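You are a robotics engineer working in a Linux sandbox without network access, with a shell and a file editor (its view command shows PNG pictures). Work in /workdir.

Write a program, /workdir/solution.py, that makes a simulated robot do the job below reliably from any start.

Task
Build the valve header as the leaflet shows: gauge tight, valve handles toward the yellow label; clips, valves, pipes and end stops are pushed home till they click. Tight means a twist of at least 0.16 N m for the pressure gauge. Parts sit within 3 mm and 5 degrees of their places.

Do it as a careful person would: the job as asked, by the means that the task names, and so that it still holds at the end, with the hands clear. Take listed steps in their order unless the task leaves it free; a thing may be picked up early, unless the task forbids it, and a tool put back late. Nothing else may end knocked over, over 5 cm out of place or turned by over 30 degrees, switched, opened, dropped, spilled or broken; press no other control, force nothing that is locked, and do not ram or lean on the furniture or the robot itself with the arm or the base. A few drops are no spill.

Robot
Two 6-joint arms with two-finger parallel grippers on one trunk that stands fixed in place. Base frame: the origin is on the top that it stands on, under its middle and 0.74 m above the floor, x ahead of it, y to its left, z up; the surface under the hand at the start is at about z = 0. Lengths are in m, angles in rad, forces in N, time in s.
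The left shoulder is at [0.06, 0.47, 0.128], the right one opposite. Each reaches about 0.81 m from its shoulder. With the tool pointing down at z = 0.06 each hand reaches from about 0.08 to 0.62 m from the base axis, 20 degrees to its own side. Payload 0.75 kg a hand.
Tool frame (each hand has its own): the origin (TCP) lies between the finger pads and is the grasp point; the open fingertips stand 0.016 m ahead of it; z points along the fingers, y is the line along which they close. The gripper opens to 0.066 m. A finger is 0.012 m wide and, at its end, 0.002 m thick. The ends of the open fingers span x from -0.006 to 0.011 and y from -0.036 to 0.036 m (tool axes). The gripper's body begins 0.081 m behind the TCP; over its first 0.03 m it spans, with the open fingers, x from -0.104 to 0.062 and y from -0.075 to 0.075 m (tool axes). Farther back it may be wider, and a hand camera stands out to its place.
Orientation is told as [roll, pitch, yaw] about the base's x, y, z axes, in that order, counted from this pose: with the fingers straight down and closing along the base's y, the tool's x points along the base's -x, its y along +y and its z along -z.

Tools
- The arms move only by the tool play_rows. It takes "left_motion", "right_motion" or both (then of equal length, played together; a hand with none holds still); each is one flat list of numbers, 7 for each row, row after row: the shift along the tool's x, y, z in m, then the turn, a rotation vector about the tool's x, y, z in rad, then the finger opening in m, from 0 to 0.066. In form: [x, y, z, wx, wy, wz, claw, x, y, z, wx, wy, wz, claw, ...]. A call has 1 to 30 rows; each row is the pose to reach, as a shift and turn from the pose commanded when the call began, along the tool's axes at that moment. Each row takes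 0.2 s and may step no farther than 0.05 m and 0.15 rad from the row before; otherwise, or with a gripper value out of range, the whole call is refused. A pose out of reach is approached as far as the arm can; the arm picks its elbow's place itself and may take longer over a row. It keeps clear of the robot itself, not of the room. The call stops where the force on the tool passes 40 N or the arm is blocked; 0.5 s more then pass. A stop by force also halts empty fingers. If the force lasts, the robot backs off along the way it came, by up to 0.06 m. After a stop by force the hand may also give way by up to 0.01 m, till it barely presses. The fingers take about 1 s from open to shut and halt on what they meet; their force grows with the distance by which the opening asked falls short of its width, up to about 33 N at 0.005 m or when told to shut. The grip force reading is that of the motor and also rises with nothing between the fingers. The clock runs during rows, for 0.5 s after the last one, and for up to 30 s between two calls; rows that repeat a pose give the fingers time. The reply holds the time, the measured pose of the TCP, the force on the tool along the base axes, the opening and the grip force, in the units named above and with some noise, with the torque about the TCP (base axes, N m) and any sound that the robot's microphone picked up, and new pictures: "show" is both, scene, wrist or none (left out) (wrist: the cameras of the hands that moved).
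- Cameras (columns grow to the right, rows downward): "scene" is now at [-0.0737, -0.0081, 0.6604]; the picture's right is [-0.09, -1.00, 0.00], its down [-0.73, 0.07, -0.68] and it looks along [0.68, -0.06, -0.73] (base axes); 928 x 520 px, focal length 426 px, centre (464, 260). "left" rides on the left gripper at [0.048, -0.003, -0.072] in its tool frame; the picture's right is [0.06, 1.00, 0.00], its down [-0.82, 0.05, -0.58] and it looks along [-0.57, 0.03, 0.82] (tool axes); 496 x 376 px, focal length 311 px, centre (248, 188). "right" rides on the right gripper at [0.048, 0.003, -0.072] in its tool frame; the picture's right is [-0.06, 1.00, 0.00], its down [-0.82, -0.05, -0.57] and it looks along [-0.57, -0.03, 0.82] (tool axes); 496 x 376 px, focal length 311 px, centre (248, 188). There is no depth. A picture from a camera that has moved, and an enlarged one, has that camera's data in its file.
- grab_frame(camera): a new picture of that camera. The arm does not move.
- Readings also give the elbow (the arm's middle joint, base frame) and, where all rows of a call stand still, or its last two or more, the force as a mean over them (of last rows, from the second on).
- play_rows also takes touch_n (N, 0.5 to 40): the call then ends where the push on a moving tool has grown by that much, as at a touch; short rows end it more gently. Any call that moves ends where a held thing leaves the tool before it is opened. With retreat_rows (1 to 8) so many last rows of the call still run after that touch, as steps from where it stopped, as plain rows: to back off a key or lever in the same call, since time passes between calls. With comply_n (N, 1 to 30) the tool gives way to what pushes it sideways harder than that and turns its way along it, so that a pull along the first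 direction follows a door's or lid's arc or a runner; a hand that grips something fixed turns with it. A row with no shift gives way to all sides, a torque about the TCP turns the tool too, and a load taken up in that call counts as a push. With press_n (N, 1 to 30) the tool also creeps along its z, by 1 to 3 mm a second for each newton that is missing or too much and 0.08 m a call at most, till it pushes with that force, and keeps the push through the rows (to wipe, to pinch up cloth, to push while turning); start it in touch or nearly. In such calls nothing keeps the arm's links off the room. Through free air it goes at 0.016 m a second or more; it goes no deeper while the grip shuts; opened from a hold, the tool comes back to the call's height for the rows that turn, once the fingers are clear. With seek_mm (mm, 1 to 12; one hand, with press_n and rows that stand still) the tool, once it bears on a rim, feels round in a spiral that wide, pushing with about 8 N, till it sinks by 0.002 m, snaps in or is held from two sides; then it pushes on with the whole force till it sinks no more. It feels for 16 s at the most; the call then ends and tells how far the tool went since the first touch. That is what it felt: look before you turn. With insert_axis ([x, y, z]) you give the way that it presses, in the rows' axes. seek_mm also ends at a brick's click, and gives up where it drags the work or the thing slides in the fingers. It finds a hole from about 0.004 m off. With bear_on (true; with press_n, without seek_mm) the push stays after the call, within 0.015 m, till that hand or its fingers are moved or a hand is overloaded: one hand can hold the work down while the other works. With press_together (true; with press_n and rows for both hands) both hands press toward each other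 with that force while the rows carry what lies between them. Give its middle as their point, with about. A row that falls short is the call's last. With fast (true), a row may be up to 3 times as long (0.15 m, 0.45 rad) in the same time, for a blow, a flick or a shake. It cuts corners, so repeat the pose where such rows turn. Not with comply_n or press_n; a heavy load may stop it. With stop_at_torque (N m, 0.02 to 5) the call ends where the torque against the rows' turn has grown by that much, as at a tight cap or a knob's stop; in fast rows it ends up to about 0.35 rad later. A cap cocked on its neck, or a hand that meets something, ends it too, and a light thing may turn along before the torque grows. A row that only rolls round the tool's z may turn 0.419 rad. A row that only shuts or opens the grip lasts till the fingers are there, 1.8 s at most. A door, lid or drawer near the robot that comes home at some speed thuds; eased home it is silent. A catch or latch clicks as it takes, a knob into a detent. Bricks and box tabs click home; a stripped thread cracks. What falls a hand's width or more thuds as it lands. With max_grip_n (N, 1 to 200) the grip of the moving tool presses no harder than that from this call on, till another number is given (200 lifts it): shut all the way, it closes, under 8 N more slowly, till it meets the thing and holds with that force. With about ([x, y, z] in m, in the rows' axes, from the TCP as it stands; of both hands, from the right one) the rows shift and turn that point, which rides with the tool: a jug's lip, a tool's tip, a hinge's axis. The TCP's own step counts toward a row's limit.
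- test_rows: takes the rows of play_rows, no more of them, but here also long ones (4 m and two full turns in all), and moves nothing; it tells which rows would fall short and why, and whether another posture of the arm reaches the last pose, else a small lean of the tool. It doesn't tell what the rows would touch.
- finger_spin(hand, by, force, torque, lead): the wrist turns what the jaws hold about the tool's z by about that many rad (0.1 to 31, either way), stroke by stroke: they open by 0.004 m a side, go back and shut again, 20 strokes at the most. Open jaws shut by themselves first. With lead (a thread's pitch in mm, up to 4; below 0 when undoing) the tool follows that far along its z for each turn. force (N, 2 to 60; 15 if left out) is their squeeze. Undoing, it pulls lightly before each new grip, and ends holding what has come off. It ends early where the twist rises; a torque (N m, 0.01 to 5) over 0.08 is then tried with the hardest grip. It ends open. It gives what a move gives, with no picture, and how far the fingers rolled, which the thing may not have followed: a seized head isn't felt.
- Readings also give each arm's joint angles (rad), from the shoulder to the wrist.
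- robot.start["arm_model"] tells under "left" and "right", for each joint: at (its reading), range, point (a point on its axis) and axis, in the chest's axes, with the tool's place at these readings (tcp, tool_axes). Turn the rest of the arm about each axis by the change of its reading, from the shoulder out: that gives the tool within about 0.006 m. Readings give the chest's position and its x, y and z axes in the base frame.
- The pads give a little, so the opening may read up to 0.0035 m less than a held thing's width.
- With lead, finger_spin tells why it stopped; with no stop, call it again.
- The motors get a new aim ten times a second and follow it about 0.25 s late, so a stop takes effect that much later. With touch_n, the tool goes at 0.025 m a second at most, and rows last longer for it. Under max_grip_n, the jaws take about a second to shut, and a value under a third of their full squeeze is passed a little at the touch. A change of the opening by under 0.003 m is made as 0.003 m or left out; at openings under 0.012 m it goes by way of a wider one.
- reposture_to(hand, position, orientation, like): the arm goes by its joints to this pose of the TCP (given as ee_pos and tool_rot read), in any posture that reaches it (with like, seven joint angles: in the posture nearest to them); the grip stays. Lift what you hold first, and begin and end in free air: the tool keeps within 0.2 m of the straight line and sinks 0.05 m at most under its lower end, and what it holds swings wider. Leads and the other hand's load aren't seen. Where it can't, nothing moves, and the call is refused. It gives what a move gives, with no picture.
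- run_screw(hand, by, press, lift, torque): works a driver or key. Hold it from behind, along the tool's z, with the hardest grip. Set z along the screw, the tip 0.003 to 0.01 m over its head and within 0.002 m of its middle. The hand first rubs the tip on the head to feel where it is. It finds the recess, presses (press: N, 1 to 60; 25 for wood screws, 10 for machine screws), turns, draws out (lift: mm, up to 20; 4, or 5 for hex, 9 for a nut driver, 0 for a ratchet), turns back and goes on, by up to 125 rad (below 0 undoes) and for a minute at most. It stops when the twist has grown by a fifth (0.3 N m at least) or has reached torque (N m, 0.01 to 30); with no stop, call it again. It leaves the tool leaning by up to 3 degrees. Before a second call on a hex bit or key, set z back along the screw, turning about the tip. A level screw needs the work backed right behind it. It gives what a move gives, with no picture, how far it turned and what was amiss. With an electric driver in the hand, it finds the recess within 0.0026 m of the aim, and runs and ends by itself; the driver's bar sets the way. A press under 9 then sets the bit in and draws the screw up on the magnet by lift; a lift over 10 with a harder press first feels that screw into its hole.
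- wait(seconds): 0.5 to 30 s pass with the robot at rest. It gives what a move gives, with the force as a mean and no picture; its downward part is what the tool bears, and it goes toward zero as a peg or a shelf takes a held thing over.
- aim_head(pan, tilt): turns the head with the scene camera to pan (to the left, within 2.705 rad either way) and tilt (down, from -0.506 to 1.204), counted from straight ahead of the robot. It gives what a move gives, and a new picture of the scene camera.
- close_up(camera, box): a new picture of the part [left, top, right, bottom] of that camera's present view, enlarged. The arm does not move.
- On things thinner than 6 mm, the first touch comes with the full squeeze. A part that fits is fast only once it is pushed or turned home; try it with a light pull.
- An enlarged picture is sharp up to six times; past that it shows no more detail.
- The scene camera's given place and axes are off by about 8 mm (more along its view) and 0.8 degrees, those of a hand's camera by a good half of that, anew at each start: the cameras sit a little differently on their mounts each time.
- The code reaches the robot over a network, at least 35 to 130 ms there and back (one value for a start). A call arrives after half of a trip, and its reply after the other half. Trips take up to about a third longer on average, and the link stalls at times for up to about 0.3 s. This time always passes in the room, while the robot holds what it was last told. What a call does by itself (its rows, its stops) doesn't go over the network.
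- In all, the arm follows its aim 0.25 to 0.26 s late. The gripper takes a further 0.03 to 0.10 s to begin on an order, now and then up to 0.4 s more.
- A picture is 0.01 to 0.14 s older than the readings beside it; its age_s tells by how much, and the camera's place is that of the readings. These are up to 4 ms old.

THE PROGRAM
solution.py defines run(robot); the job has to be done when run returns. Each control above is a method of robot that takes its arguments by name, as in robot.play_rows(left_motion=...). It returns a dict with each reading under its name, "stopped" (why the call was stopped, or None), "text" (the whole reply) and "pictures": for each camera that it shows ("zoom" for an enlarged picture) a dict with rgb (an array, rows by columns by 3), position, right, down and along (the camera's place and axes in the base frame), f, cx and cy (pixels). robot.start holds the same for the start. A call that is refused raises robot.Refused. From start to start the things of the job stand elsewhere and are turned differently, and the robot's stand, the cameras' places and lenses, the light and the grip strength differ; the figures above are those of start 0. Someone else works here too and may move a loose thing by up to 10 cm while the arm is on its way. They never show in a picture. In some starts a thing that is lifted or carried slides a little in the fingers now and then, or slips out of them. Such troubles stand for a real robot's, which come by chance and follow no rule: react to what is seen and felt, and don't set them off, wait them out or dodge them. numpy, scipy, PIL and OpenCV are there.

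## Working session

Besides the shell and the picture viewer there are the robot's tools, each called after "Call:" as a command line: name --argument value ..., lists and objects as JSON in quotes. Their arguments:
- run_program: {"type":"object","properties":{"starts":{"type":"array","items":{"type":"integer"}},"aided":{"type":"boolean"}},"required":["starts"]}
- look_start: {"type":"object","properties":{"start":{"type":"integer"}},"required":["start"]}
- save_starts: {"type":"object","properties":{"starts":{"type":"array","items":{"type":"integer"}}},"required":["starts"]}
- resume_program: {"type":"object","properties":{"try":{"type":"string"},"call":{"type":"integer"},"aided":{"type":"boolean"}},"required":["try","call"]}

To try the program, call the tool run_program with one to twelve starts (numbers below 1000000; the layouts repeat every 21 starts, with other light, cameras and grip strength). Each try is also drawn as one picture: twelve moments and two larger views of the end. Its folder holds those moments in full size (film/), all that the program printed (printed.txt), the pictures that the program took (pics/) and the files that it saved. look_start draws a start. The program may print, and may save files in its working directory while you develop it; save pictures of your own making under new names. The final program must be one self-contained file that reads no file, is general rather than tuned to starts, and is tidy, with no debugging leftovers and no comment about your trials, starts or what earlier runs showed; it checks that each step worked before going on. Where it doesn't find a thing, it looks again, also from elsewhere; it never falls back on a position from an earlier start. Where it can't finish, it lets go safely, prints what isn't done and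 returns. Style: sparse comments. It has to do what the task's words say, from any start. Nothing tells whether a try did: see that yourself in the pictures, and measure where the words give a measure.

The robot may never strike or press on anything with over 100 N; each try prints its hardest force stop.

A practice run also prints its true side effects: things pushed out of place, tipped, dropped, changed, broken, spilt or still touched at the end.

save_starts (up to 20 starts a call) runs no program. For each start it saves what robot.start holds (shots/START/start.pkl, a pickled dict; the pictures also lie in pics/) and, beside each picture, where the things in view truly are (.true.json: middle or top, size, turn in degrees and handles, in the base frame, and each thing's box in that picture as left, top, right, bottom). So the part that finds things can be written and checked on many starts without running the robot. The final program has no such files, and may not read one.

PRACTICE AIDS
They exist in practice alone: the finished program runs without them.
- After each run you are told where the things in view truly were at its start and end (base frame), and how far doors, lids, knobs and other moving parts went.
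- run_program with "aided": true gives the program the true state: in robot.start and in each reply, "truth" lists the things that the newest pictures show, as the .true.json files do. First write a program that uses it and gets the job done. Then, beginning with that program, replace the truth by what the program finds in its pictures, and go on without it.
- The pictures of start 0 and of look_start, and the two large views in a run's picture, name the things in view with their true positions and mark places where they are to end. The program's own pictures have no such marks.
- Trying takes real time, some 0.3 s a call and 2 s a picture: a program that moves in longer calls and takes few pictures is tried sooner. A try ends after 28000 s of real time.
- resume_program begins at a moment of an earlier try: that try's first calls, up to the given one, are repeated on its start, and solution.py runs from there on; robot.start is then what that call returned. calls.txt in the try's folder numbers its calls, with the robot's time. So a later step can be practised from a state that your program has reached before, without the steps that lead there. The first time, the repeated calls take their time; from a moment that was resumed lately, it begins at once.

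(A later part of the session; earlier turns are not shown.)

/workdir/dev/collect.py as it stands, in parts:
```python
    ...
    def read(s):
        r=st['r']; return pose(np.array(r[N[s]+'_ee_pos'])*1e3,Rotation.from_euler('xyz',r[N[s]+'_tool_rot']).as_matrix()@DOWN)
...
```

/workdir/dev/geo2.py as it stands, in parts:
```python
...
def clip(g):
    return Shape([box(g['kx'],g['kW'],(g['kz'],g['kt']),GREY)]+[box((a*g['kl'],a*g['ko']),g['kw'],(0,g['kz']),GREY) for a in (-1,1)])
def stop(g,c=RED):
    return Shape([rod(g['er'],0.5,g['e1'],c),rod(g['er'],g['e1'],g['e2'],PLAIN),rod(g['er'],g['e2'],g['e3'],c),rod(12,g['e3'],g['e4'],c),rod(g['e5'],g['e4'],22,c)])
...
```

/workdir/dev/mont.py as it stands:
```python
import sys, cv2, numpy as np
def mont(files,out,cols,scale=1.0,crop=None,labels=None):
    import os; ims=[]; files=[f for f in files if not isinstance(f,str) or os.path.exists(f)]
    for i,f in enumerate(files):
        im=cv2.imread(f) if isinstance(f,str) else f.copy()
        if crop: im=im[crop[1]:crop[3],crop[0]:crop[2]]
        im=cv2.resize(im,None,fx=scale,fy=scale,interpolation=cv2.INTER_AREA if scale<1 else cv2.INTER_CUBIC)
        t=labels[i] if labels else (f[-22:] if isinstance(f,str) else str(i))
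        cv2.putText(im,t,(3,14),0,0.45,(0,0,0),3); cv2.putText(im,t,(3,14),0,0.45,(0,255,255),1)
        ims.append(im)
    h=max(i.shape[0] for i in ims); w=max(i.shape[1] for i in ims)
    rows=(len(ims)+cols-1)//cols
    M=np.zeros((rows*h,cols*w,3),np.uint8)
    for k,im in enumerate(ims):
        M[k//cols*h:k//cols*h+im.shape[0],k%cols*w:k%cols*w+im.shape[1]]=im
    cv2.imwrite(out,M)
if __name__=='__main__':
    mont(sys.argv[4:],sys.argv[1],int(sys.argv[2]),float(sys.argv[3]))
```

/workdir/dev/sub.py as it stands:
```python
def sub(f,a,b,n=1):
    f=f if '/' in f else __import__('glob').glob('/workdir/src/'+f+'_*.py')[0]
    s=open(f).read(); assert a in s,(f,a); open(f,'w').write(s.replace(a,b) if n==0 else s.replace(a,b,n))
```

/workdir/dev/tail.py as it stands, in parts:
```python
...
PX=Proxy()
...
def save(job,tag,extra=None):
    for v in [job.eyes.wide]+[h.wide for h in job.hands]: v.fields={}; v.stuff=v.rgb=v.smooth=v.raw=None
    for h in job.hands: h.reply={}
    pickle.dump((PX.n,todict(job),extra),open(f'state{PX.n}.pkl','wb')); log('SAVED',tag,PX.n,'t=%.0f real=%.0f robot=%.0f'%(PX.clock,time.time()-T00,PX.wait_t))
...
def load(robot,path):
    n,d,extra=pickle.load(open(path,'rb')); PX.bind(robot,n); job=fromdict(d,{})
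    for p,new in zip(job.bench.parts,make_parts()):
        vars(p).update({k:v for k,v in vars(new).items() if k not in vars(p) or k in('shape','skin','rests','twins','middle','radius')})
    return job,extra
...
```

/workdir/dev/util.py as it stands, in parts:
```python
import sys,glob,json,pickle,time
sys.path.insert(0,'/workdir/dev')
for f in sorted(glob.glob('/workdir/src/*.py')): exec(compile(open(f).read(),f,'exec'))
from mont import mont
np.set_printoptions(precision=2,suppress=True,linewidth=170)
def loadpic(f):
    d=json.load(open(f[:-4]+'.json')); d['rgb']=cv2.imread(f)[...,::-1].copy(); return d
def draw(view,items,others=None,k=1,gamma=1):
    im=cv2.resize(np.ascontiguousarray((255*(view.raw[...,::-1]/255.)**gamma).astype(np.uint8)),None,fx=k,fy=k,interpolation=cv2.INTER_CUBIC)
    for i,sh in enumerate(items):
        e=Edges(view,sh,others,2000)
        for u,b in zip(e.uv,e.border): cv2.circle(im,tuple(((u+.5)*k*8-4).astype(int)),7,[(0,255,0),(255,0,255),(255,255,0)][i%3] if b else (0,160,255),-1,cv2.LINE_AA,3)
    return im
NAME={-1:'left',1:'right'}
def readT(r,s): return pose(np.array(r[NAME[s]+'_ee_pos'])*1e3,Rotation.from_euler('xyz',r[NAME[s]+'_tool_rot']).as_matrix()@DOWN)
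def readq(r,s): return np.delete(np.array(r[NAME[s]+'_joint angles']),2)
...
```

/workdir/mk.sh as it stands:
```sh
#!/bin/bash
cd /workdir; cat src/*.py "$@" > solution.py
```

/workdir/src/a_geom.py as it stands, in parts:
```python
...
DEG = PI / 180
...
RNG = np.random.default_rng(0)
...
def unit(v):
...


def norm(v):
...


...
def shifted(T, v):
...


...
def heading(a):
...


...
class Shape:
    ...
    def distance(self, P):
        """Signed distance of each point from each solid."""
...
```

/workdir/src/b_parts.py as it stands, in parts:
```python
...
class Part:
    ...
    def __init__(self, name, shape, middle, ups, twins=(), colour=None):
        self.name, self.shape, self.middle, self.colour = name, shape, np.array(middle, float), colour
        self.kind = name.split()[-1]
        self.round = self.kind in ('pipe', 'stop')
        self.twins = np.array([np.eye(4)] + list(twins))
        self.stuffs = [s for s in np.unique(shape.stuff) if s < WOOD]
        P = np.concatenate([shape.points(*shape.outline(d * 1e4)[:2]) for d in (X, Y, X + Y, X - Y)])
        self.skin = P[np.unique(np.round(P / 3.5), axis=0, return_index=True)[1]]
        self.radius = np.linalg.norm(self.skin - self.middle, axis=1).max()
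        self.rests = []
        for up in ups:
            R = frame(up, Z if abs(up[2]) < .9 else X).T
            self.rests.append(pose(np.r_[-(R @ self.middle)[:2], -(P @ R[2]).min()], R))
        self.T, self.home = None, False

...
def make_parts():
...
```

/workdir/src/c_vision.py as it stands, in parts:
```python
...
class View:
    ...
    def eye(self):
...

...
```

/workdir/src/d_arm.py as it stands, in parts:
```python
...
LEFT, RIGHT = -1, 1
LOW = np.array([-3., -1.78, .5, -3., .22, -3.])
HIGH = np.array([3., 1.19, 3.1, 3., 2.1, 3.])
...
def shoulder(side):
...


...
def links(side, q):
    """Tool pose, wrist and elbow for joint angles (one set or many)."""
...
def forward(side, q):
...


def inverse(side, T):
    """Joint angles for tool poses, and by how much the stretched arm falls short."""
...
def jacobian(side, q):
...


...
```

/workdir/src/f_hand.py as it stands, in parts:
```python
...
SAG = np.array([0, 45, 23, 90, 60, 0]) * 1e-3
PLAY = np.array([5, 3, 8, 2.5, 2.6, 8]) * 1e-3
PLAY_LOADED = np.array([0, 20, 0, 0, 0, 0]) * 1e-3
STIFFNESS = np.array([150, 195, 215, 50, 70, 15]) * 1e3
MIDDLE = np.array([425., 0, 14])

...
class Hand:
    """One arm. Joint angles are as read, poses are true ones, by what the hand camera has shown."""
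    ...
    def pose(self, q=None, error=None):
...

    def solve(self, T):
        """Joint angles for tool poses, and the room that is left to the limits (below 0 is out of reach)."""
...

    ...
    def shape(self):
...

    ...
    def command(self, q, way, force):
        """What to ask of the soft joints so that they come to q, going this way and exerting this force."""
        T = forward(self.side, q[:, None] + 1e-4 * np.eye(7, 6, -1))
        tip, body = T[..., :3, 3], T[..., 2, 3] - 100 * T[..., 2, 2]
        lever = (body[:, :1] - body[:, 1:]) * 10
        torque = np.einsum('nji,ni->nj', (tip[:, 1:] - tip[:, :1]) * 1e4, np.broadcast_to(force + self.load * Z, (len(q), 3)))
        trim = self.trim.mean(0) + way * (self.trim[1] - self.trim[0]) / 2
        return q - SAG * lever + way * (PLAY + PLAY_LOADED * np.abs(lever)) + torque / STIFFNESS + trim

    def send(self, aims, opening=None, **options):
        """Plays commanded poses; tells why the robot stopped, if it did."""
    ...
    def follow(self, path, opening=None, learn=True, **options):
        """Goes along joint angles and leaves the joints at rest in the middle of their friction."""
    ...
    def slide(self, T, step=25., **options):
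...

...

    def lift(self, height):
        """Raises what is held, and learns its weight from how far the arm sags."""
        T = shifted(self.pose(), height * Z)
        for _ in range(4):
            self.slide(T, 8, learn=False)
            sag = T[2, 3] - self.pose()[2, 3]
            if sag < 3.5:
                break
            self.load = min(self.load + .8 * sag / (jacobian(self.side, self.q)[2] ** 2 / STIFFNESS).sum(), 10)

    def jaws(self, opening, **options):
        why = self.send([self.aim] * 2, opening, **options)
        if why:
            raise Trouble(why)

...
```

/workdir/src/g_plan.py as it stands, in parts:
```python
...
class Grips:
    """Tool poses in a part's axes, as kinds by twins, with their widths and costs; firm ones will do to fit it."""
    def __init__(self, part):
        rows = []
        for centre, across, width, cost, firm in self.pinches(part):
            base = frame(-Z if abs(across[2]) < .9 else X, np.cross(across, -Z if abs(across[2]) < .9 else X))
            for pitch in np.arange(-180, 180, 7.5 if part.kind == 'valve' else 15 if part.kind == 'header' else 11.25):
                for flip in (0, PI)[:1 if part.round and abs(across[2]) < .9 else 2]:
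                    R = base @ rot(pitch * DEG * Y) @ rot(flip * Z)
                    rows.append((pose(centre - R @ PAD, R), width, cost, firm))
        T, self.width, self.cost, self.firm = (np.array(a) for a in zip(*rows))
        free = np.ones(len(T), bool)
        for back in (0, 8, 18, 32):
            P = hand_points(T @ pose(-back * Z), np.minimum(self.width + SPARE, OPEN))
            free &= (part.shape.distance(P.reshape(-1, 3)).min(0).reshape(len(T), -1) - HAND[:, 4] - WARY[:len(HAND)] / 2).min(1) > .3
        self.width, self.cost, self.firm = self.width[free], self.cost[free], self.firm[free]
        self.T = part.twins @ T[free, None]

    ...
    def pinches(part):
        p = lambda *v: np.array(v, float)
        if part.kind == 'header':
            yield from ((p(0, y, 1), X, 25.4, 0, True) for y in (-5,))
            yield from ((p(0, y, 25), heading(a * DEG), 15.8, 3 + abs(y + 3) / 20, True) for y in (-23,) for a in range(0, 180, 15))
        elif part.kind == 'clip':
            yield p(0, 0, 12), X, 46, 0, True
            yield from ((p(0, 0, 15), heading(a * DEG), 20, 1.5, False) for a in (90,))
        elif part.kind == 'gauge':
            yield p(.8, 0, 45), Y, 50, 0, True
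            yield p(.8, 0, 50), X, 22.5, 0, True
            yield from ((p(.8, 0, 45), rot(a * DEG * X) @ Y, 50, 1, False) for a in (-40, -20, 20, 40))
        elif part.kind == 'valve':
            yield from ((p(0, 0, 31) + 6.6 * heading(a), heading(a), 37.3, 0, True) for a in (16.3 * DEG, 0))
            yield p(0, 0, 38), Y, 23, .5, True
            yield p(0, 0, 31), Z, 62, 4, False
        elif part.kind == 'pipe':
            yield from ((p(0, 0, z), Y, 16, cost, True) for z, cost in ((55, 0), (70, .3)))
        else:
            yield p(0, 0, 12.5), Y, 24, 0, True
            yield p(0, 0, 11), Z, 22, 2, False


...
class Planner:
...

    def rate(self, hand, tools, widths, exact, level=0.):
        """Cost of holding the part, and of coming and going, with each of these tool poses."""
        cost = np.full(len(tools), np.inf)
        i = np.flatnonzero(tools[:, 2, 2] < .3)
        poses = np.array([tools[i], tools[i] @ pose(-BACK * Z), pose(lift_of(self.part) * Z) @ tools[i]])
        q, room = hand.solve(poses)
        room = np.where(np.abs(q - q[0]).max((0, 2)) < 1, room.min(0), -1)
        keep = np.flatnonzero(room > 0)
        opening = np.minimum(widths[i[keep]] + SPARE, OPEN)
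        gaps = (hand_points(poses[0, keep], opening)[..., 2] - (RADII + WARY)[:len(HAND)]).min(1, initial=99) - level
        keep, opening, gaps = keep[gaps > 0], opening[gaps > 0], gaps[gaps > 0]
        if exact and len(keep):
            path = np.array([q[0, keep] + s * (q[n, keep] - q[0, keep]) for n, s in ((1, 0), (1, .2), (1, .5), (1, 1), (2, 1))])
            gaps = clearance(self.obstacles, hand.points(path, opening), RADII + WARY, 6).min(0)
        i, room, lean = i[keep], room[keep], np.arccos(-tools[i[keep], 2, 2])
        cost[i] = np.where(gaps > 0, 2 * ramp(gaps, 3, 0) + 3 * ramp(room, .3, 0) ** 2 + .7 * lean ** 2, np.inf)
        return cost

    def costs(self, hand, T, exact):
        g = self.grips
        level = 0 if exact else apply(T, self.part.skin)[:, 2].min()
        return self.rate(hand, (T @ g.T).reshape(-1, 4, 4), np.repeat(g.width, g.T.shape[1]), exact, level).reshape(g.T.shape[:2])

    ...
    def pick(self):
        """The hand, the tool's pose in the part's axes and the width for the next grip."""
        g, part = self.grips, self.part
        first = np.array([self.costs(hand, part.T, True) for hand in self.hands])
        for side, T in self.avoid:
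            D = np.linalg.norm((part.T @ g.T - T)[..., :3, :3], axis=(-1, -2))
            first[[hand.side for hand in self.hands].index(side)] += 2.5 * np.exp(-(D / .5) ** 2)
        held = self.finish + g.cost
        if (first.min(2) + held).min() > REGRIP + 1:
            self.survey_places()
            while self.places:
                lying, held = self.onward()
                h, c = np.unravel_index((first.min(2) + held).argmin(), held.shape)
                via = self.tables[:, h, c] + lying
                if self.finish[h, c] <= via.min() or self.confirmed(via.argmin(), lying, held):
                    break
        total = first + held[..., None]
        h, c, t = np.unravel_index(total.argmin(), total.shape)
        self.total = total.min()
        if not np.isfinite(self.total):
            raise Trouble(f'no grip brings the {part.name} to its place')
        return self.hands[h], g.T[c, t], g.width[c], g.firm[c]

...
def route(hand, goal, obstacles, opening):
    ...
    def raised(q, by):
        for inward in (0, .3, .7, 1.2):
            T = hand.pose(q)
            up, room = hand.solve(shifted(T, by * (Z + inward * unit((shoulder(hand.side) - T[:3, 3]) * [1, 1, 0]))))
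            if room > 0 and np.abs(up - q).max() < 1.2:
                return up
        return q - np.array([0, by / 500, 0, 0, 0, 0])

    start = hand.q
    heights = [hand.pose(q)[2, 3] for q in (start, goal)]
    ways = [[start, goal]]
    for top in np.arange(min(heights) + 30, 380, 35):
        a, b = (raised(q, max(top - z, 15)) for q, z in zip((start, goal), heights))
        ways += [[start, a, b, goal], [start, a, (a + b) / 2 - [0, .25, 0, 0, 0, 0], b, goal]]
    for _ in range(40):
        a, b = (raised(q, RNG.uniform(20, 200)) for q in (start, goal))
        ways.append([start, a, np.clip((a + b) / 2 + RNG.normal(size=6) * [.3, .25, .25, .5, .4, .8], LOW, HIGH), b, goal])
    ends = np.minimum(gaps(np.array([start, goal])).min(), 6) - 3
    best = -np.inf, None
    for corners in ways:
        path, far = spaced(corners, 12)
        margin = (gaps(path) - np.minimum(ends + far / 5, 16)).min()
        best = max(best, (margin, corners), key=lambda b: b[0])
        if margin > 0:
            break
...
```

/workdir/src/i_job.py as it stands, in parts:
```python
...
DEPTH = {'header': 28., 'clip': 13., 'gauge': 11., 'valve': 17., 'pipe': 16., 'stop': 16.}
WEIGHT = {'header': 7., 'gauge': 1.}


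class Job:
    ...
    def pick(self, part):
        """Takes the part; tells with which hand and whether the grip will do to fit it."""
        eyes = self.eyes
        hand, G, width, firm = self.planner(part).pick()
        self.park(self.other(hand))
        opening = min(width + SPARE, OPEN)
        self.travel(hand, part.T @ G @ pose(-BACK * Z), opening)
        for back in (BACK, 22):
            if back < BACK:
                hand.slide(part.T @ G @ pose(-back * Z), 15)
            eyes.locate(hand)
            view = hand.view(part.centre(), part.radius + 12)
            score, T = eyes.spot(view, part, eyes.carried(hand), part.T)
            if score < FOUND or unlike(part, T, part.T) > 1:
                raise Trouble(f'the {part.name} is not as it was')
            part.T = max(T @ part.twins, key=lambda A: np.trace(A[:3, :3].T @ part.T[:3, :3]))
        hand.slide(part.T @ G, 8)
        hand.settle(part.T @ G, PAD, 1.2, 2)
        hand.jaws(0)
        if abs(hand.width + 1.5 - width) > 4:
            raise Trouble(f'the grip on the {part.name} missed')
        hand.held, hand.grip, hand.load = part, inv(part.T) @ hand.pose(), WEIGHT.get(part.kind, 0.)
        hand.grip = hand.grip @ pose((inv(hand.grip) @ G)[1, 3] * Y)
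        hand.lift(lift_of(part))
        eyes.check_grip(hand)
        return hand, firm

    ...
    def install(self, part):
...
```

```bash
cd /workdir; cat > dev/t3.py <<'EOF'
exec(open("/workdir/dev/util.py").read())
rows=[]
for st in (13,14,15,16):
    log=pickle.load(open(f'/workdir/runs/012_start{st}/log.pkl','rb'))
    for e in log:
        if e['tag']=='look':
            s=e['side']; r=e['r']; q=inverse(s,readT(r,s))[0]; qc=inverse(s,e['cmd'])[0]; J=jacobian(s,q); J[:3]/=1e3
            W=np.r_[r[NAME[s]+'_force'],r[NAME[s]+'_torque']]
            T=forward(s,q+1e-4*np.eye(7,6,-1)); body=T[:,2,3]-100*T[:,2,2]; lever=(body[0]-body[1:])*10
            rows.append((st,s,J.T@W,np.sign(qc-e['q0']),lever,q-qc,q,W))
for r in rows[:14]: print(r[2],r[3],(r[5]-SAG*r[4])*1e3,'q2 %.2f'%r[6][2],r[7][:3])
F=np.array([norm(r[7][:3]) for r in rows]); q2=np.array([r[6][2] for r in rows])
for a,b in ((.3,.7),(.7,.9),(.9,1.1),(1.1,1.4),(1.4,3)): k=(q2>a)&(q2<b); print(a,b,k.sum(),k.any() and np.sort(F[k])[-5:])
EOF
python3 dev/t3.py
```

```text
[ 1.54  0.13  2.63 -0.45  2.46 -0.16] [ 1.  1. -1.  1. -1.  1.] [ -1.65 -22.24  15.2   -7.42   1.38  -4.3 ] q2 1.07 [-11.6   5.6  -0.5]
[-0.27 -0.38 -3.45  0.25 -2.57  0.07] [ 1. -1.  1. -1.  1. -1.] [-1.73  6.21 -0.13  4.17 -4.16  6.44] q2 1.28 [  8.1 -10.5   1. ]
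[0.37 0.97 1.2  0.33 0.59 0.13] [-1.  1. -1. -1.  1. -1.] [ 3.74 -3.63  7.26  0.86 -3.92 10.87] q2 1.25 [-2.4  0.7 -1.8]
[-0.07 -0.17 -3.36 -0.26 -2.7  -0.15] [ 1. -1.  1.  1.  1.  1.] [ -5.32  10.34  -2.82  -1.94  -3.82 -11.14] q2 1.30 [ 9.5 -8.9  0.2]
[-0.05 -1.46 -1.08  0.07 -0.16 -0.14] [-1.  1.  1.  1. -1.  1.] [  5.43 -11.51 -11.35  -3.58   7.85  -5.63] q2 1.13 [ 0.8 -0.3  2.8]
[-1.23  0.83 -2.03  0.31 -1.75  0.04] [-1. -1.  1.  1. -1. -1.] [  3.54  12.21 -10.91 -10.09  10.4    8.73] q2 1.57 [ 8.9 -5.3 -1.2]
[-0.19  1.36  3.64 -0.2   2.62 -0.07] [ 1.  1. -1.  1. -1.  1.] [ -5.27  -5.24  -5.82  -0.07   9.7  -10.34] q2 1.01 [-8.6 10.5 -3.3]
[-0.32  0.53 -1.85 -0.04 -1.74 -0.14] [-1. -1.  1.  1. -1.  1.] [  6.38  15.35 -11.8   -6.05  10.4   -2.55] q2 1.19 [ 7.1 -6.5 -0.6]
[ 2.14  1.13  3.2  -0.46  2.82  0.16] [-1.  1. -1.  1.  1. -1.] [  2.79 -18.01  13.67  -8.12  -1.61   9.59] q2 0.87 [-13.9   6.3  -2.4]
[-1.51  0.25 -2.85  0.28 -2.34 -0.06] [ 1. -1.  1. -1. -1.  1.] [ -4.8   15.96 -14.76   2.5   12.45  -4.61] q2 1.40 [10.9 -5.7 -0.3]
[ 0.05  1.83  0.98  0.14 -0.24  0.16] [ 1. -1. -1. -1.  1. -1.] [-6.22 12.53  6.73  5.34  1.45  8.78] q2 1.33 [ 0.  -0.7 -4.2]
[ 0.28  0.16 -1.61  0.01 -1.26  0.13] [ 1. -1.  1. -1. -1. -1.] [-4.8   9.18 -2.41  0.73  1.72  7.14] q2 1.34 [ 4.4 -5.5  0.1]
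[-0.46  1.16  3.42 -0.2   2.48 -0.13] [ 1.  1. -1.  1.  1.  1.] [ -5.63 -13.05   7.27   0.15  -1.33  -7.29] q2 1.05 [-7.  10.6 -2.7]
[ 0.43  1.29  3.59 -0.32  3.   -0.12] [ 1.  1. -1.  1. -1.  1.] [ -6.09 -15.66  11.81  -3.41   5.4  -12.6 ] q2 0.88 [-10.8   9.7  -3. ]
0.3 0.7 0 False
0.7 0.9 28 [18.   18.01 18.02 18.05 20.53]
0.9 1.1 66 [17.13 17.17 17.23 17.63 17.68]
1.1 1.4 68 [15.24 15.31 15.43 15.49 15.81]
1.4 3 14 [12.99 13.26 13.38 13.5  13.52]
```

```bash
cd /workdir; cat > dev/x.py <<'EOF'
def main(robot):
    h=Hand(PX,RIGHT); h.opening=0; T0=h.read
    def go(v,n=3):
        T=h.aim; why=h.send([shifted(T,np.array(v)*(i+1)/n) for i in range(n)])
        log(v,h.read[:3,3]-T0[:3,3],np.round(h.q*1e3),h.force,h.torque*10,why)
    for i in range(9): go([0,0,10])
    for i in range(4): go([-20,-20,0])
    for i in range(3): go([0,0,10])
    for i in range(3): go([0,0,-10])
    print(h.reply['text'])
EOF
./mk.sh dev/tail.py dev/x.py
```

```text
(no output)
```

Call:
resume_program --try "015_start2" --call 41

```text
start 2: the program ran to its end; ended at 90 s after 19 calls; force stops 2, the hardest at 40 N; side effects: manifold bar is still touched; picture: runs/016_start2/film.png
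truly, at the start (base frame, m): brass header middle [0.575, 0.041, 0.039], turned 90.0 degrees; saddle clip middle [0.496, -0.232, 0.024], turned 131.0 degrees; saddle clip middle [0.64, 0.295, 0.016], turned 89.0 degrees; pressure gauge middle [0.354, 0.359, 0.025], turned 148.0 degrees; red push-fit valve middle [0.527, -0.185, 0.045], turned 90.0 degrees; white push-fit valve middle [0.472, -0.169, 0.024], turned 178.0 degrees; blue push-fit valve middle [0.386, -0.212, 0.024], turned -52.0 degrees; red pipe length middle [0.52, 0.285, 0.057], turned 90.0 degrees; white pipe length middle [0.445, 0.285, 0.057], turned 90.0 degrees; blue pipe length middle [0.37, 0.285, 0.057], turned 90.0 degrees; red end stop middle [0.672, -0.035, 0.011], turned -67.0 degrees; white end stop middle [0.479, 0.416, 0.011], turned -64.0 degrees; blue end stop middle [0.391, -0.297, 0.025], turned 128.0 degrees; leaflet middle [0.186, 0.146, 0.133], turned 88.0 degrees; header mount middle [0.425, 0.05, 0.042], turned 90.0 degrees; valve header board middle [0.485, 0.05, 0.016], turned 90.0 degrees
truly, at the end (base frame, m): brass header middle [0.514, -0.014, 0.039], turned 91.0 degrees; saddle clip middle [0.496, -0.232, 0.024], turned 131.0 degrees; saddle clip middle [0.64, 0.295, 0.016], turned 89.0 degrees; pressure gauge middle [0.354, 0.359, 0.025], turned 148.0 degrees; red push-fit valve middle [0.527, -0.186, 0.045], turned 94.0 degrees; white push-fit valve middle [0.472, -0.169, 0.024], turned 178.0 degrees; blue push-fit valve middle [0.386, -0.212, 0.024], turned -52.0 degrees; red pipe length middle [0.52, 0.285, 0.057], turned 90.0 degrees; white pipe length middle [0.445, 0.285, 0.057], turned 90.0 degrees; blue pipe length middle [0.37, 0.285, 0.057], turned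 90.0 degrees; red end stop middle [0.672, -0.035, 0.011], turned -67.0 degrees; white end stop middle [0.479, 0.416, 0.011], turned -64.0 degrees; blue end stop middle [0.391, -0.297, 0.025], turned 128.0 degrees; valve header board middle [0.485, 0.05, 0.016], turned 90.0 degrees; header mount middle [0.425, 0.05, 0.042], turned 90.0 degrees; scrap tray middle [0.3, 0.495, 0.013], turned 90.0 degrees
clock: 90.5
left_ee_pos: [0.3437, 0.5215, 0.2719]
left_tool_rot: [-0.038, 0.009, 0.037]
left_force: [0.3, -0.9, 0.3]
left_torque: [-0.03, 0.01, 0.02]
left_width: 0.0279
left_finger_force: 0.1
left_joint angles: [-0.204, -0.216, 0.0, 1.66, 0.037, 1.714, -0.162]
left_elbow: [0.054, 0.4689, 0.434]
right_ee_pos: [0.5147, -0.0324, 0.0672]
right_tool_rot: [0.017, -0.628, 0.792]
right_force: [5.1, 7.0, 1.5]
right_torque: [-0.33, 0.24, -0.02]
right_width: 0.0152
right_finger_force: 27.6
right_joint angles: [0.754, 0.66, 0.0, 1.25, 0.068, 0.606, -0.089]
right_elbow: [0.2279, -0.312, 0.3291]
right joints allow a turn about the tool's z of: [3.142, -2.967]
chest position: [0.0, 0.0001, 0.1282]
chest axes: [[1.0, 0.0, 0.0], [0.0, 1.0, 0.0], [0.0, 0.0, 1.0]]
head pan, tilt: [0.0, 0.852]
stops so far: 2, the hardest at 40 N
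```

```bash
cd /workdir; dev/L 016_start2
```

```text
[1] [0, 0, 10] [-1.6 -1.1  0. ] [751. 931. 794.  64. 652. -76.] [ 3.   1.4 -4.9] [ 0.3 -1.2  0.1] None
[2] [0, 0, 10] [-3.3 -2.8  0. ] [751. 931. 785.  62. 680. -73.] [-0.5 -1.1 -7.3] [ 1.3 -1.2  0.6] None
[3] [0, 0, 10] [-5.4 -4.6  1.2] [751. 930. 774.  62. 713. -72.] [-3.5 -3.9 -9.6] [ 1.  -0.9  0.1] None
[4] [0, 0, 10] [-4.9 -4.2 10.3] [751. 930. 743.  58. 748. -70.] [-6.1 -4.5 -9.2] [ 0.7 -0.7  0.1] None
[5] [0, 0, 10] [-4.4 -4.5 18.6] [750. 930. 713.  56. 781. -69.] [ -3.   -3.2 -10.4] [ 0.3 -1.   0.6] None
[6] [0, 0, 10] [-3.5 -3.8 29.5] [750. 930. 677.  54. 814. -67.] [ -4.   -4.2 -10.8] [ 0.2 -1.2  0.5] None
[7] [0, 0, 10] [-3.2 -3.3 42.8] [751. 929. 637.  53. 851. -64.] [-7.1 -7.2 -9.5] [ 0.1 -0.8  1. ] None
[8] [0, 0, 10] [-3.  -3.  56.8] [751. 928. 594.  51. 890. -61.] [-10.2  -8.9  -9.9] [ 0.4 -1.3  0.3] None
[9] [0, 0, 10] [-3.1 -3.5 69.6] [751. 925. 559.  47. 923. -57.] [-12.5 -10.6  -9.7] [-0.1 -0.9  0.8] None
[10]    ! play_rows stopped in row 3 (right hand): the force on the tool passed its limit at 40 N (the readings are from after the stop); the commanded pose is now the measured one []
[10] [-20, -20, 0] [ -9.8 -11.   26.2] [750. 920. 686.  46. 868. -60.] [-15.8 -14.9  -6.9] [ 0.2 -0.4  0.2] stopped in row 3 (right hand): the force on the tool passed its limit at 40 N (the
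[11]    ! play_rows stopped in row 3 (right hand): the force on the tool passed its limit at 40 N (the readings are from after the stop); the commanded pose is now the measured one []
[11] [-20, -20, 0] [-19.1 -19.   -0.2] [750. 895. 805.  50. 815. -62.] [-15.1 -14.7  -1.6] [ 0.8 -0.6  0.2] stopped in row 3 (right hand): the force on the tool passed its limit at 40 N (the
[12] [-20, -20, 0] [-36.  -33.9  -1.3] [ 751.  775. 1043.   58.  679.  -75.] [12.9 12.5  1.1] [-0.9  0.   0.2] None
[13] [-20, -20, 0] [-56.9 -53.   -1.9] [ 752.  667. 1243.   65.  589.  -86.] [11.  11.5 -0.3] [-0.5 -0.7  0.1] None
[14] [0, 0, 10] [-60.1 -55.7  -1.8] [ 751.  661. 1245.   68.  615.  -88.] [ 5.4  6.1 -4.9] [ 1.2 -1.8  0.3] None
[15] [0, 0, 10] [-64.1 -55.4  -1.7] [ 756.  661. 1236.   68.  644.  -88.] [ 3.   4.3 -9.3] [ 1.9 -1.8  1.5] None
[16] [0, 0, 10] [-66.1 -55.9  -0.6] [ 757.  659. 1232.   66.  663.  -86.] [  5.3   7.9 -15. ] [ 2.1 -2.1  1.2] None
[17] [0, 0, -10] [-63.8 -56.    0.7] [ 755.  659. 1231.   66.  655.  -87.] [ 8.3  8.9 -5.8] [-2.5  1.8  0.1] None
[18] [0, 0, -10] [-62.7 -55.9  -1.6] [ 754.  658. 1245.   64.  627.  -85.] [ 7.3  9.2 -2.9] [-3.1  2.1 -0.2] None
[19] [0, 0, -10] [-61.3 -54.7  -1.7] [ 754.  658. 1252.   69.  606.  -88.] [5.1 7.  1.5] [-3.3  2.4 -0.2] None
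[19] END t=90 real=49 robot=38
```

```bash
cd /workdir; python3 - <<'EOF'
exec(open('dev/sub.py').read())
sub('d',"LOW = np.array([-3., -1.78, .5,","BENT = 1.02\nLOW = np.array([-3., -1.78, .58,")
sub('f',"""PLAY = np.array([5, 3, 8, 2.5, 2.6, 8]) * 1e-3
PLAY_LOADED = np.array([0, 20, 0, 0, 0, 0]) * 1e-3""","""PLAY = np.array([5, 3, 5.5, 2.5, 2.6, 8]) * 1e-3
RUB = np.array([0, .44, .25, 0, 0, 0])""")
sub('f',"""        return q - SAG * lever + way * (PLAY + PLAY_LOADED * np.abs(lever)) + torque / STIFFNESS + trim""","""        twist = torque / STIFFNESS - SAG * lever
        return q + twist + way * (PLAY + RUB * np.abs(twist)) + trim""")
s=open('src/f_hand.py').read()
a=s.index("    def lift(self"); b=s.index("    def jaws(self")
s=s[:a]+'''    def lift(self, height):
        """Raises what is held. A stretched arm under load moves shoulder and elbow in turn: their friction would add up to a stop."""
        T = self.pose()
        if self.load < HEAVY or self.solve(shifted(T, height * Z))[0][2] > BENT:
            return self.slide(shifted(T, height * Z), 8, learn=False)
        fold = max(BENT + .12 - self.q[2], .02)
        up = self.q - [0, (80 + 290 * fold) / 570, .02, 0, 0, 0]
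        steps = np.vstack([np.linspace(self.q, up, 12)[1:], np.linspace(up, up + [0, .03, fold, 0, 0, 0], 8)[1:]])
        wrists = links(self.side, np.vstack([self.q, steps]) + self.error[:6])[1]
        path = self.solve(np.array([shifted(T, w - wrists[0]) for w in wrists[1:]]))[0]
        path[:, :3] = steps[:, :3]
        self.follow(path, learn=False)

'''+s[b:]
s=s.replace("MIDDLE = np","HEAVY = 3.\nMIDDLE = np")
open('src/f_hand.py','w').write(s)
sub('g',"def rate(self, hand, tools, widths, exact, level=0.):","def rate(self, hand, tools, widths, exact, level=0., first=False):")
sub('g',"""        keep = np.flatnonzero(room > 0)
""","""        if self.part.weight > HEAVY and not first:
            room = np.minimum(room, q[::2, :, 2].min(0) - BENT)
        keep = np.flatnonzero(room > 0)
""")
sub('g',"def costs(self, hand, T, exact):","def costs(self, hand, T, exact, first=False):")
sub('g',"g.T.shape[1]), exact, level)","g.T.shape[1]), exact, level, first)")
sub('g',"self.costs(hand, part.T, True) for","self.costs(hand, part.T, True, True) for")
sub('g',"if room > 0 and np.abs(up - q).max() < 1.2:","if room > 0 and np.abs(up - q).max() < 1.2 and up[2] > (BENT if hand.load > HEAVY else min(q[2] - .05, .8)):")
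sub('g',"rng" if 0 else "np.clip((a + b) / 2 + RNG.normal(size=6) * [.3, .25, .25, .5, .4, .8], LOW, HIGH)","np.clip((a + b) / 2 + RNG.normal(size=6) * [.3, .25, .25, .5, .4, .8], LOW + .45 * np.eye(6)[2], HIGH)")
sub('b',"        self.round = self.kind","        self.weight = {'header': 7., 'gauge': 1., 'valve': .5}.get(self.kind, 0.)\n        self.round = self.kind")
sub('i',"WEIGHT.get(part.kind, 0.)","part.weight")
sub('i',"WEIGHT = {'header': 7., 'gauge': 1.}\n","")
EOF
cat > dev/x.py <<'EOF'
def main(robot):
    job,_=load(robot,'/workdir/runs/013_start2/state31.pkl')
    job.install(job.bench['header']); save(job,'header')
EOF
./mk.sh dev/tail.py dev/x.py
```

```text
(no output)
```

Call:
resume_program --try "013_start2" --call 31 --aided true

```text
start 2: the program ran to its end; ended at 66 s after 8 calls; force stops 0; side effects: manifold bar is still touched; picture: runs/017_start2/film.png
truly, at the start (base frame, m): brass header middle [0.575, 0.041, 0.039], turned 90.0 degrees; saddle clip middle [0.496, -0.232, 0.024], turned 131.0 degrees; saddle clip middle [0.64, 0.295, 0.016], turned 89.0 degrees; pressure gauge middle [0.354, 0.359, 0.025], turned 148.0 degrees; red push-fit valve middle [0.527, -0.185, 0.045], turned 90.0 degrees; white push-fit valve middle [0.472, -0.169, 0.024], turned 178.0 degrees; blue push-fit valve middle [0.386, -0.212, 0.024], turned -52.0 degrees; red pipe length middle [0.52, 0.285, 0.057], turned 90.0 degrees; white pipe length middle [0.445, 0.285, 0.057], turned 90.0 degrees; blue pipe length middle [0.37, 0.285, 0.057], turned 90.0 degrees; red end stop middle [0.672, -0.035, 0.011], turned -67.0 degrees; white end stop middle [0.479, 0.416, 0.011], turned -64.0 degrees; blue end stop middle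 [0.391, -0.297, 0.025], turned 128.0 degrees; leaflet middle [0.186, 0.146, 0.133], turned 88.0 degrees; header mount middle [0.425, 0.05, 0.042], turned 90.0 degrees; valve header board middle [0.485, 0.05, 0.016], turned 90.0 degrees
truly, at the end (base frame, m): brass header middle [0.575, 0.041, 0.039], turned 90.0 degrees; saddle clip middle [0.496, -0.232, 0.024], turned 131.0 degrees; saddle clip middle [0.64, 0.295, 0.016], turned 89.0 degrees; pressure gauge middle [0.354, 0.359, 0.025], turned 148.0 degrees; red push-fit valve middle [0.527, -0.185, 0.045], turned 90.0 degrees; white push-fit valve middle [0.472, -0.169, 0.024], turned 178.0 degrees; blue push-fit valve middle [0.386, -0.212, 0.024], turned -52.0 degrees; red pipe length middle [0.52, 0.285, 0.057], turned 90.0 degrees; white pipe length middle [0.445, 0.285, 0.057], turned 90.0 degrees; blue pipe length middle [0.37, 0.285, 0.057], turned 90.0 degrees; red end stop middle [0.672, -0.035, 0.011], turned -67.0 degrees; white end stop middle [0.479, 0.416, 0.011], turned -64.0 degrees; blue end stop middle [0.391, -0.297, 0.025], turned 128.0 degrees; valve header board middle [0.485, 0.05, 0.016], turned 90.0 degrees; header mount middle [0.425, 0.05, 0.042], turned 90.0 degrees; scrap tray middle [0.3, 0.495, 0.013], turned 90.0 degrees
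Traceback (most recent call last):
  File "solution.py", line 1761, in run
    try: main(robot)
         ~~~~^^^^^^^
  File "solution.py", line 1766, in main
    job.install(job.bench['header']); save(job,'header')
    ~~~~~~~~~~~^^^^^^^^^^^^^^^^^^^^^
  File "solution.py", line 1658, in install
    hand, firm = self.pick(part)
                 ~~~~~~~~~^^^^^^
  File "solution.py", line 1599, in pick
    raise Trouble(f'the grip on the {part.name} missed')
<run_path>.Trouble: the grip on the header missed
```

```bash
cd /workdir; dev/L 017_start2
```

```text
[31] plan header right w 15.8 firm True cost 6.5 z [ 4.9  5.  -7.1] at [582.4  64.3  30.2] 0s
[33]   locate right 0.45 n366 [0.9 0.6 0.8][-0.1  0.   0. ]
[34]   spot header 0.82 [-0.2 -0.4  0.1][-0.2  0.  -0.4]
[35]     slide [-0.8  0.8 -1.1][-0.2  0.2  0.3] F [ 0.9  1.6 -0.5] load 0.0
[36]   locate right 0.42 n239 [ 1.1 -0.2  0.7][-0.  0.  0.]
[37]   spot header 0.78 [-0.2 -0.1 -0. ][-0.   0.1 -0. ]
[38]     slide [-0.4 -0.5 -0.7][-0.2 -0.1  0.2] F [-0.5 -0.7 -0.3] load 0.0
[38]     settle [0.4 0.5 0.7] 0
[39]     jaws 0 -> 20.0 28.3
[39] Traceback (most recent call last):
<run_path>.Trouble: the grip on the header missed

[39] END t=66 real=11 robot=8
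```

```bash
cd /workdir; python3 - <<'EOF'
exec(open('dev/sub.py').read())
sub('g',"""        self.width, self.cost, self.firm = self.width[free]""","""        faces = np.array([(x, s, 15 - b, .1 * b + 1.3) for b in (-2, 2, 6, 12, 20, 30) for s in (-1, 1)
                          for x in np.linspace(-3.5 - .36 * b, 9.5 + .25 * b, 5)])
        P = np.tile(faces[:, :3], (len(T), 1, 1))
        P[..., 1] *= self.width[:, None] / 2 + faces[:, 3]
        P = P @ np.swapaxes(T[:, :3, :3], 1, 2) + T[:, None, :3, 3]
        free &= part.shape.distance(P.reshape(-1, 3)).min(0).reshape(len(T), -1).min(1) > 0
        self.width, self.cost, self.firm = self.width[free]""")
sub('g',"((p(0, y, 25), heading(a * DEG), 15.8, 3 + abs(y + 3) / 20, True) for y in (-23,) for a in range(0, 180, 15))","((p(0, -23, 27.5), heading(a * DEG), 15.8, 3, True) for a in range(0, 180, 15))")
sub('g',"7.5 if part.kind == 'valve' else 15 if part.kind == 'header' else 11.25","7.5 if part.kind == 'valve' else 11.25")
EOF
./mk.sh dev/tail.py dev/x.py; python3 - <<'EOF'
exec(open("/workdir/dev/util.py").read())
for p in make_parts()[::1]:
    if p.colour in (None,'blue'):
        g=Grips(p); print(p.name,{float(w):int((g.width==w).sum()) for w in np.unique(g.width)})
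EOF
```

```text
header {15.8: 209, 25.4: 23}
blue pipe {16.0: 64}
blue valve {23.0: 96, 37.3: 192, 62.0: 96}
gauge {22.5: 64, 50.0: 320}
first clip {20.0: 64, 46.0: 64}
second clip {20.0: 64, 46.0: 64}
blue stop {22.0: 64, 24.0: 32}
```

Call:
resume_program --try "013_start2" --call 31 --aided true

```text
start 2: the program ran to its end; ended at 67 s after 9 calls; force stops 1, the hardest at 40 N; side effects: manifold bar is still touched; picture: runs/018_start2/film.png
truly, at the start (base frame, m): brass header middle [0.575, 0.041, 0.039], turned 90.0 degrees; saddle clip middle [0.496, -0.232, 0.024], turned 131.0 degrees; saddle clip middle [0.64, 0.295, 0.016], turned 89.0 degrees; pressure gauge middle [0.354, 0.359, 0.025], turned 148.0 degrees; red push-fit valve middle [0.527, -0.185, 0.045], turned 90.0 degrees; white push-fit valve middle [0.472, -0.169, 0.024], turned 178.0 degrees; blue push-fit valve middle [0.386, -0.212, 0.024], turned -52.0 degrees; red pipe length middle [0.52, 0.285, 0.057], turned 90.0 degrees; white pipe length middle [0.445, 0.285, 0.057], turned 90.0 degrees; blue pipe length middle [0.37, 0.285, 0.057], turned 90.0 degrees; red end stop middle [0.672, -0.035, 0.011], turned -67.0 degrees; white end stop middle [0.479, 0.416, 0.011], turned -64.0 degrees; blue end stop middle [0.391, -0.297, 0.025], turned 128.0 degrees; leaflet middle [0.186, 0.146, 0.133], turned 88.0 degrees; header mount middle [0.425, 0.05, 0.042], turned 90.0 degrees; valve header board middle [0.485, 0.05, 0.016], turned 90.0 degrees
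truly, at the end (base frame, m): brass header middle [0.573, 0.038, 0.039], turned 90.0 degrees; saddle clip middle [0.64, 0.295, 0.016], turned 89.0 degrees; pressure gauge middle [0.354, 0.359, 0.025], turned 148.0 degrees; red push-fit valve middle [0.527, -0.185, 0.045], turned 90.0 degrees; white push-fit valve middle [0.472, -0.169, 0.024], turned 178.0 degrees; blue push-fit valve middle [0.386, -0.212, 0.024], turned -52.0 degrees; red pipe length middle [0.52, 0.285, 0.057], turned 90.0 degrees; white pipe length middle [0.445, 0.285, 0.057], turned 90.0 degrees; blue pipe length middle [0.37, 0.285, 0.057], turned 90.0 degrees; red end stop middle [0.672, -0.035, 0.011], turned -67.0 degrees; white end stop middle [0.479, 0.416, 0.011], turned -64.0 degrees; valve header board middle [0.485, 0.05, 0.016], turned 90.0 degrees; header mount middle [0.425, 0.05, 0.042], turned 90.0 degrees; scrap tray middle [0.3, 0.495, 0.013], turned 90.0 degrees; leaflet middle [0.186, 0.146, 0.133], turned 88.0 degrees
, line 1664, in install
    hand, firm = self.pick(part)
                 ~~~~~~~~~^^^^^^
  File "solution.py", line 1608, in pick
    hand.lift(lift_of(part))
    ~~~~~~~~~^^^^^^^^^^^^^^^
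  File "solution.py", line 1032, in lift
    self.follow(path, learn=False)
    ~~~~~~~~~~~^^^^^^^^^^^^^^^^^^^
  File "solution.py", line 1707, in g
    r=f(*a,**k)
  File "solution.py", line 993, in follow
    raise Trouble(why)
<run_path>.Trouble: stopped in row 5 (right hand): the force on the tool passed its limit at 40 N (the readings are from after the stop); the commanded pose is now the measured one
```

```bash
cd /workdir; dev/L 018_start2
```

```text
[31] plan header right w 15.8 firm True cost 4.8 z [ 8.   2.2 -5.6] at [582.4  64.3  30.2] 0s
[33]   locate right 0.45 n223 [ 1.9 -0.1  0.8][-0.1 -0.1  0.1]
[34]   spot header 0.79 [-0.2 -0.   0.2][ 0.1 -0.1  0. ]
[35]     slide [ 1.4 -1.8 -0.7][-0.3 -0.1 -0.2] F [-4.4 -6.6 -0.7] load 0.0
[36]   locate right 0.43 n205 [ 1.2 -0.6  0.7][0. 0. 0.]
[37]   spot header 0.77 [-0.2 -0.1  0. ][-0.   0.2 -0.1]
[38]     slide [-0.3  0.3  2.2][-0.  -0.1  0.2] F [3.2 4.2 0.9] load 0.0
[38]     settle [ 0.3 -0.3 -2.2] 0
[39]     jaws 0 -> 15.2 27.9
[40]    ! play_rows stopped in row 5 (right hand): the force on the tool passed its limit at 40 N (the readings are from after the stop); the commanded pose is now the measured one []
[40] Traceback (most recent call last):
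<run_path>.Trouble: stopped in row 5 (right hand): the force on the tool passed its limit at 40 N (the readings are from after the stop); the commanded pose is now the measured one

[40] END t=67 real=15 robot=11
```

```bash
cd /workdir; cat > dev/x.py <<'EOF'
def main(robot):
    f=open('/workdir/runs/018_start2/servo.pkl','rb')
    for _ in range(3): d=pickle.load(f)
    h=Hand(PX,RIGHT); h.opening=0; h.aim=forward(1,d['cmd']); T0=h.read; c=d['cmd'].copy()
    def go(dq,n=2):
        nonlocal c
        c=c+np.r_[0,dq,0,0,0]/1e3; c[4]-=sum(dq)/1e3
        why=h.send([forward(1,c)]*n); r=unit((h.read[:3,3]-shoulder(1))*[1,1,0])
        log(dq,'z %.0f'%(h.read[2,3]-T0[2,3]),'q',np.round(h.q[1:3]*1e3),'c-q',((c-h.q)*1e3)[[1,2,4]],'Fr %.1f Fz %.1f'%(h.force@r,h.force[2]),why and 'STOP')
        if why: c=inverse(1,h.aim)[0]
    for i in range(7): go([-10,-10])
    for i in range(2): go([-10,0])
    for i in range(4): go([8,0])
    for i in range(4): go([0,6])
    for i in range(4): go([-6,-6])
    for i in range(3): go([-15,0])
    go([-100,0],3)
EOF
./mk.sh dev/tail.py dev/x.py
```

```text
(no output)
```

Call:
resume_program --try "018_start2" --call 39

```text
start 2: the program ran to its end; ended at 91 s after 25 calls; force stops 2, the hardest at 40 N; side effects: manifold bar is still touched; picture: runs/019_start2/film.png
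truly, at the start (base frame, m): brass header middle [0.575, 0.041, 0.039], turned 90.0 degrees; saddle clip middle [0.496, -0.232, 0.024], turned 131.0 degrees; saddle clip middle [0.64, 0.295, 0.016], turned 89.0 degrees; pressure gauge middle [0.354, 0.359, 0.025], turned 148.0 degrees; red push-fit valve middle [0.527, -0.185, 0.045], turned 90.0 degrees; white push-fit valve middle [0.472, -0.169, 0.024], turned 178.0 degrees; blue push-fit valve middle [0.386, -0.212, 0.024], turned -52.0 degrees; red pipe length middle [0.52, 0.285, 0.057], turned 90.0 degrees; white pipe length middle [0.445, 0.285, 0.057], turned 90.0 degrees; blue pipe length middle [0.37, 0.285, 0.057], turned 90.0 degrees; red end stop middle [0.672, -0.035, 0.011], turned -67.0 degrees; white end stop middle [0.479, 0.416, 0.011], turned -64.0 degrees; blue end stop middle [0.391, -0.297, 0.025], turned 128.0 degrees; leaflet middle [0.186, 0.146, 0.133], turned 88.0 degrees; header mount middle [0.425, 0.05, 0.042], turned 90.0 degrees; valve header board middle [0.485, 0.05, 0.016], turned 90.0 degrees
truly, at the end (base frame, m): brass header middle [0.573, 0.01, 0.04], turned 81.0 degrees; saddle clip middle [0.64, 0.295, 0.016], turned 89.0 degrees; pressure gauge middle [0.354, 0.359, 0.025], turned 148.0 degrees; red push-fit valve middle [0.527, -0.185, 0.045], turned 90.0 degrees; white push-fit valve middle [0.472, -0.169, 0.024], turned 178.0 degrees; blue push-fit valve middle [0.386, -0.212, 0.024], turned -52.0 degrees; red pipe length middle [0.52, 0.285, 0.057], turned 90.0 degrees; white pipe length middle [0.445, 0.285, 0.057], turned 90.0 degrees; blue pipe length middle [0.37, 0.285, 0.057], turned 90.0 degrees; red end stop middle [0.672, -0.035, 0.011], turned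 -67.0 degrees; white end stop middle [0.479, 0.416, 0.011], turned -64.0 degrees; valve header board middle [0.485, 0.05, 0.016], turned 90.0 degrees; header mount middle [0.425, 0.05, 0.042], turned 90.0 degrees; scrap tray middle [0.3, 0.495, 0.013], turned 90.0 degrees; leaflet middle [0.186, 0.146, 0.133], turned 88.0 degrees
```

```bash
cd /workdir; dev/L 019_start2
```

```text
[1] [-10, -10] z -0 q [964. 829.] c-q [-32.5 -20.2   6.6] Fr -2.2 Fz -3.4 None
[2] [-10, -10] z -0 q [963. 829.] c-q [-42. -30.  13.] Fr 4.7 Fz -7.0 None
[3] [-10, -10] z -0 q [962. 824.] c-q [-51.2 -35.7   7. ] Fr 9.5 Fz -9.5 None
[4] [-10, -10] z 2 q [962. 814.] c-q [-60.9 -35.9  -0.6] Fr 4.9 Fz -12.0 None
[5] [-10, -10] z 6 q [961. 804.] c-q [-70.3 -35.5  -3.6] Fr 11.5 Fz -13.3 None
[6] [-10, -10] z 6 q [963. 799.] c-q [-81.7 -40.5   3.3] Fr 18.1 Fz -16.8 None
[7] [-10, -10] z 12 q [960. 783.] c-q [-88.9 -34.6  -2.1] Fr 17.7 Fz -16.1 None
[8] [-10, 0] z 13 q [960. 780.] c-q [-98.7 -31.   -1. ] Fr 22.8 Fz -19.4 None
[9] [-10, 0] z 13 q [959. 779.] c-q [-107.4  -30.6   -5.5] Fr 30.6 Fz -19.4 None
[10] [8, 0] z 16 q [959. 772.] c-q [-99.7 -23.9 -12.4] Fr 27.9 Fz -17.2 None
[11] [8, 0] z 18 q [956. 774.] c-q [-89.  -25.6 -10.4] Fr 20.0 Fz -15.1 None
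[12]    ! play_rows stopped in row 2 (right hand): the force on the tool passed its limit at 40 N (the readings are from after the stop); the commanded pose is now the measured one []
[12] [8, 0] z 16 q [958. 780.] c-q [-82.4 -31.   -3.5] Fr -0.0 Fz -1.9 STOP
[13] [8, 0] z 9 q [965. 781.] c-q [ 0.6 -1.8 -8.4] Fr -4.0 Fz -3.3 None
[14] [0, 6] z 5 q [969. 784.] c-q [ -3.8   1.5 -10.8] Fr -6.9 Fz -2.8 None
[15] [0, 6] z 4 q [973. 782.] c-q [-7.3  9.7 -4.4] Fr 4.9 Fz -2.1 None
[16] [0, 6] z 1 q [972. 792.] c-q [-6.5  5.2 -3.6] Fr -2.1 Fz -1.9 None
[17] [0, 6] z 1 q [974. 789.] c-q [-8.2 14.9 -9.9] Fr -4.9 Fz -1.7 None
[18] [-6, -6] z 1 q [973. 787.] c-q [-13.9  10.4  -5.9] Fr -13.7 Fz -5.2 None
[19] [-6, -6] z 1 q [972. 789.] c-q [-18.7   2.7  -1.8] Fr -10.2 Fz -5.9 None
[20] [-6, -6] z 1 q [973. 786.] c-q [-25.4  -0.6   3.1] Fr -2.6 Fz -8.1 None
[21] [-6, -6] z 2 q [971. 788.] c-q [-29.8  -8.9  10.2] Fr 11.6 Fz -8.7 None
[22] [-15, 0] z 5 q [968. 780.] c-q [-41.1   0.   -6.8] Fr -0.0 Fz -10.3 None
[23] [-15, 0] z 6 q [964. 782.] c-q [-52.9  -2.   -2.4] Fr 14.4 Fz -12.8 None
[24] [-15, 0] z 6 q [965. 779.] c-q [-68.1   0.7  -2.7] Fr 20.7 Fz -14.6 None
[25]    ! play_rows stopped in row 2 (right hand): the force on the tool passed its limit at 40 N (the readings are from after the stop); the commanded pose is now the measured one []
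[25] [-100, 0] z 3 q [963. 789.] c-q [-166.2   -9.7   88.8] Fr 4.3 Fz -1.4 STOP
[25] END t=91 real=51 robot=40
```

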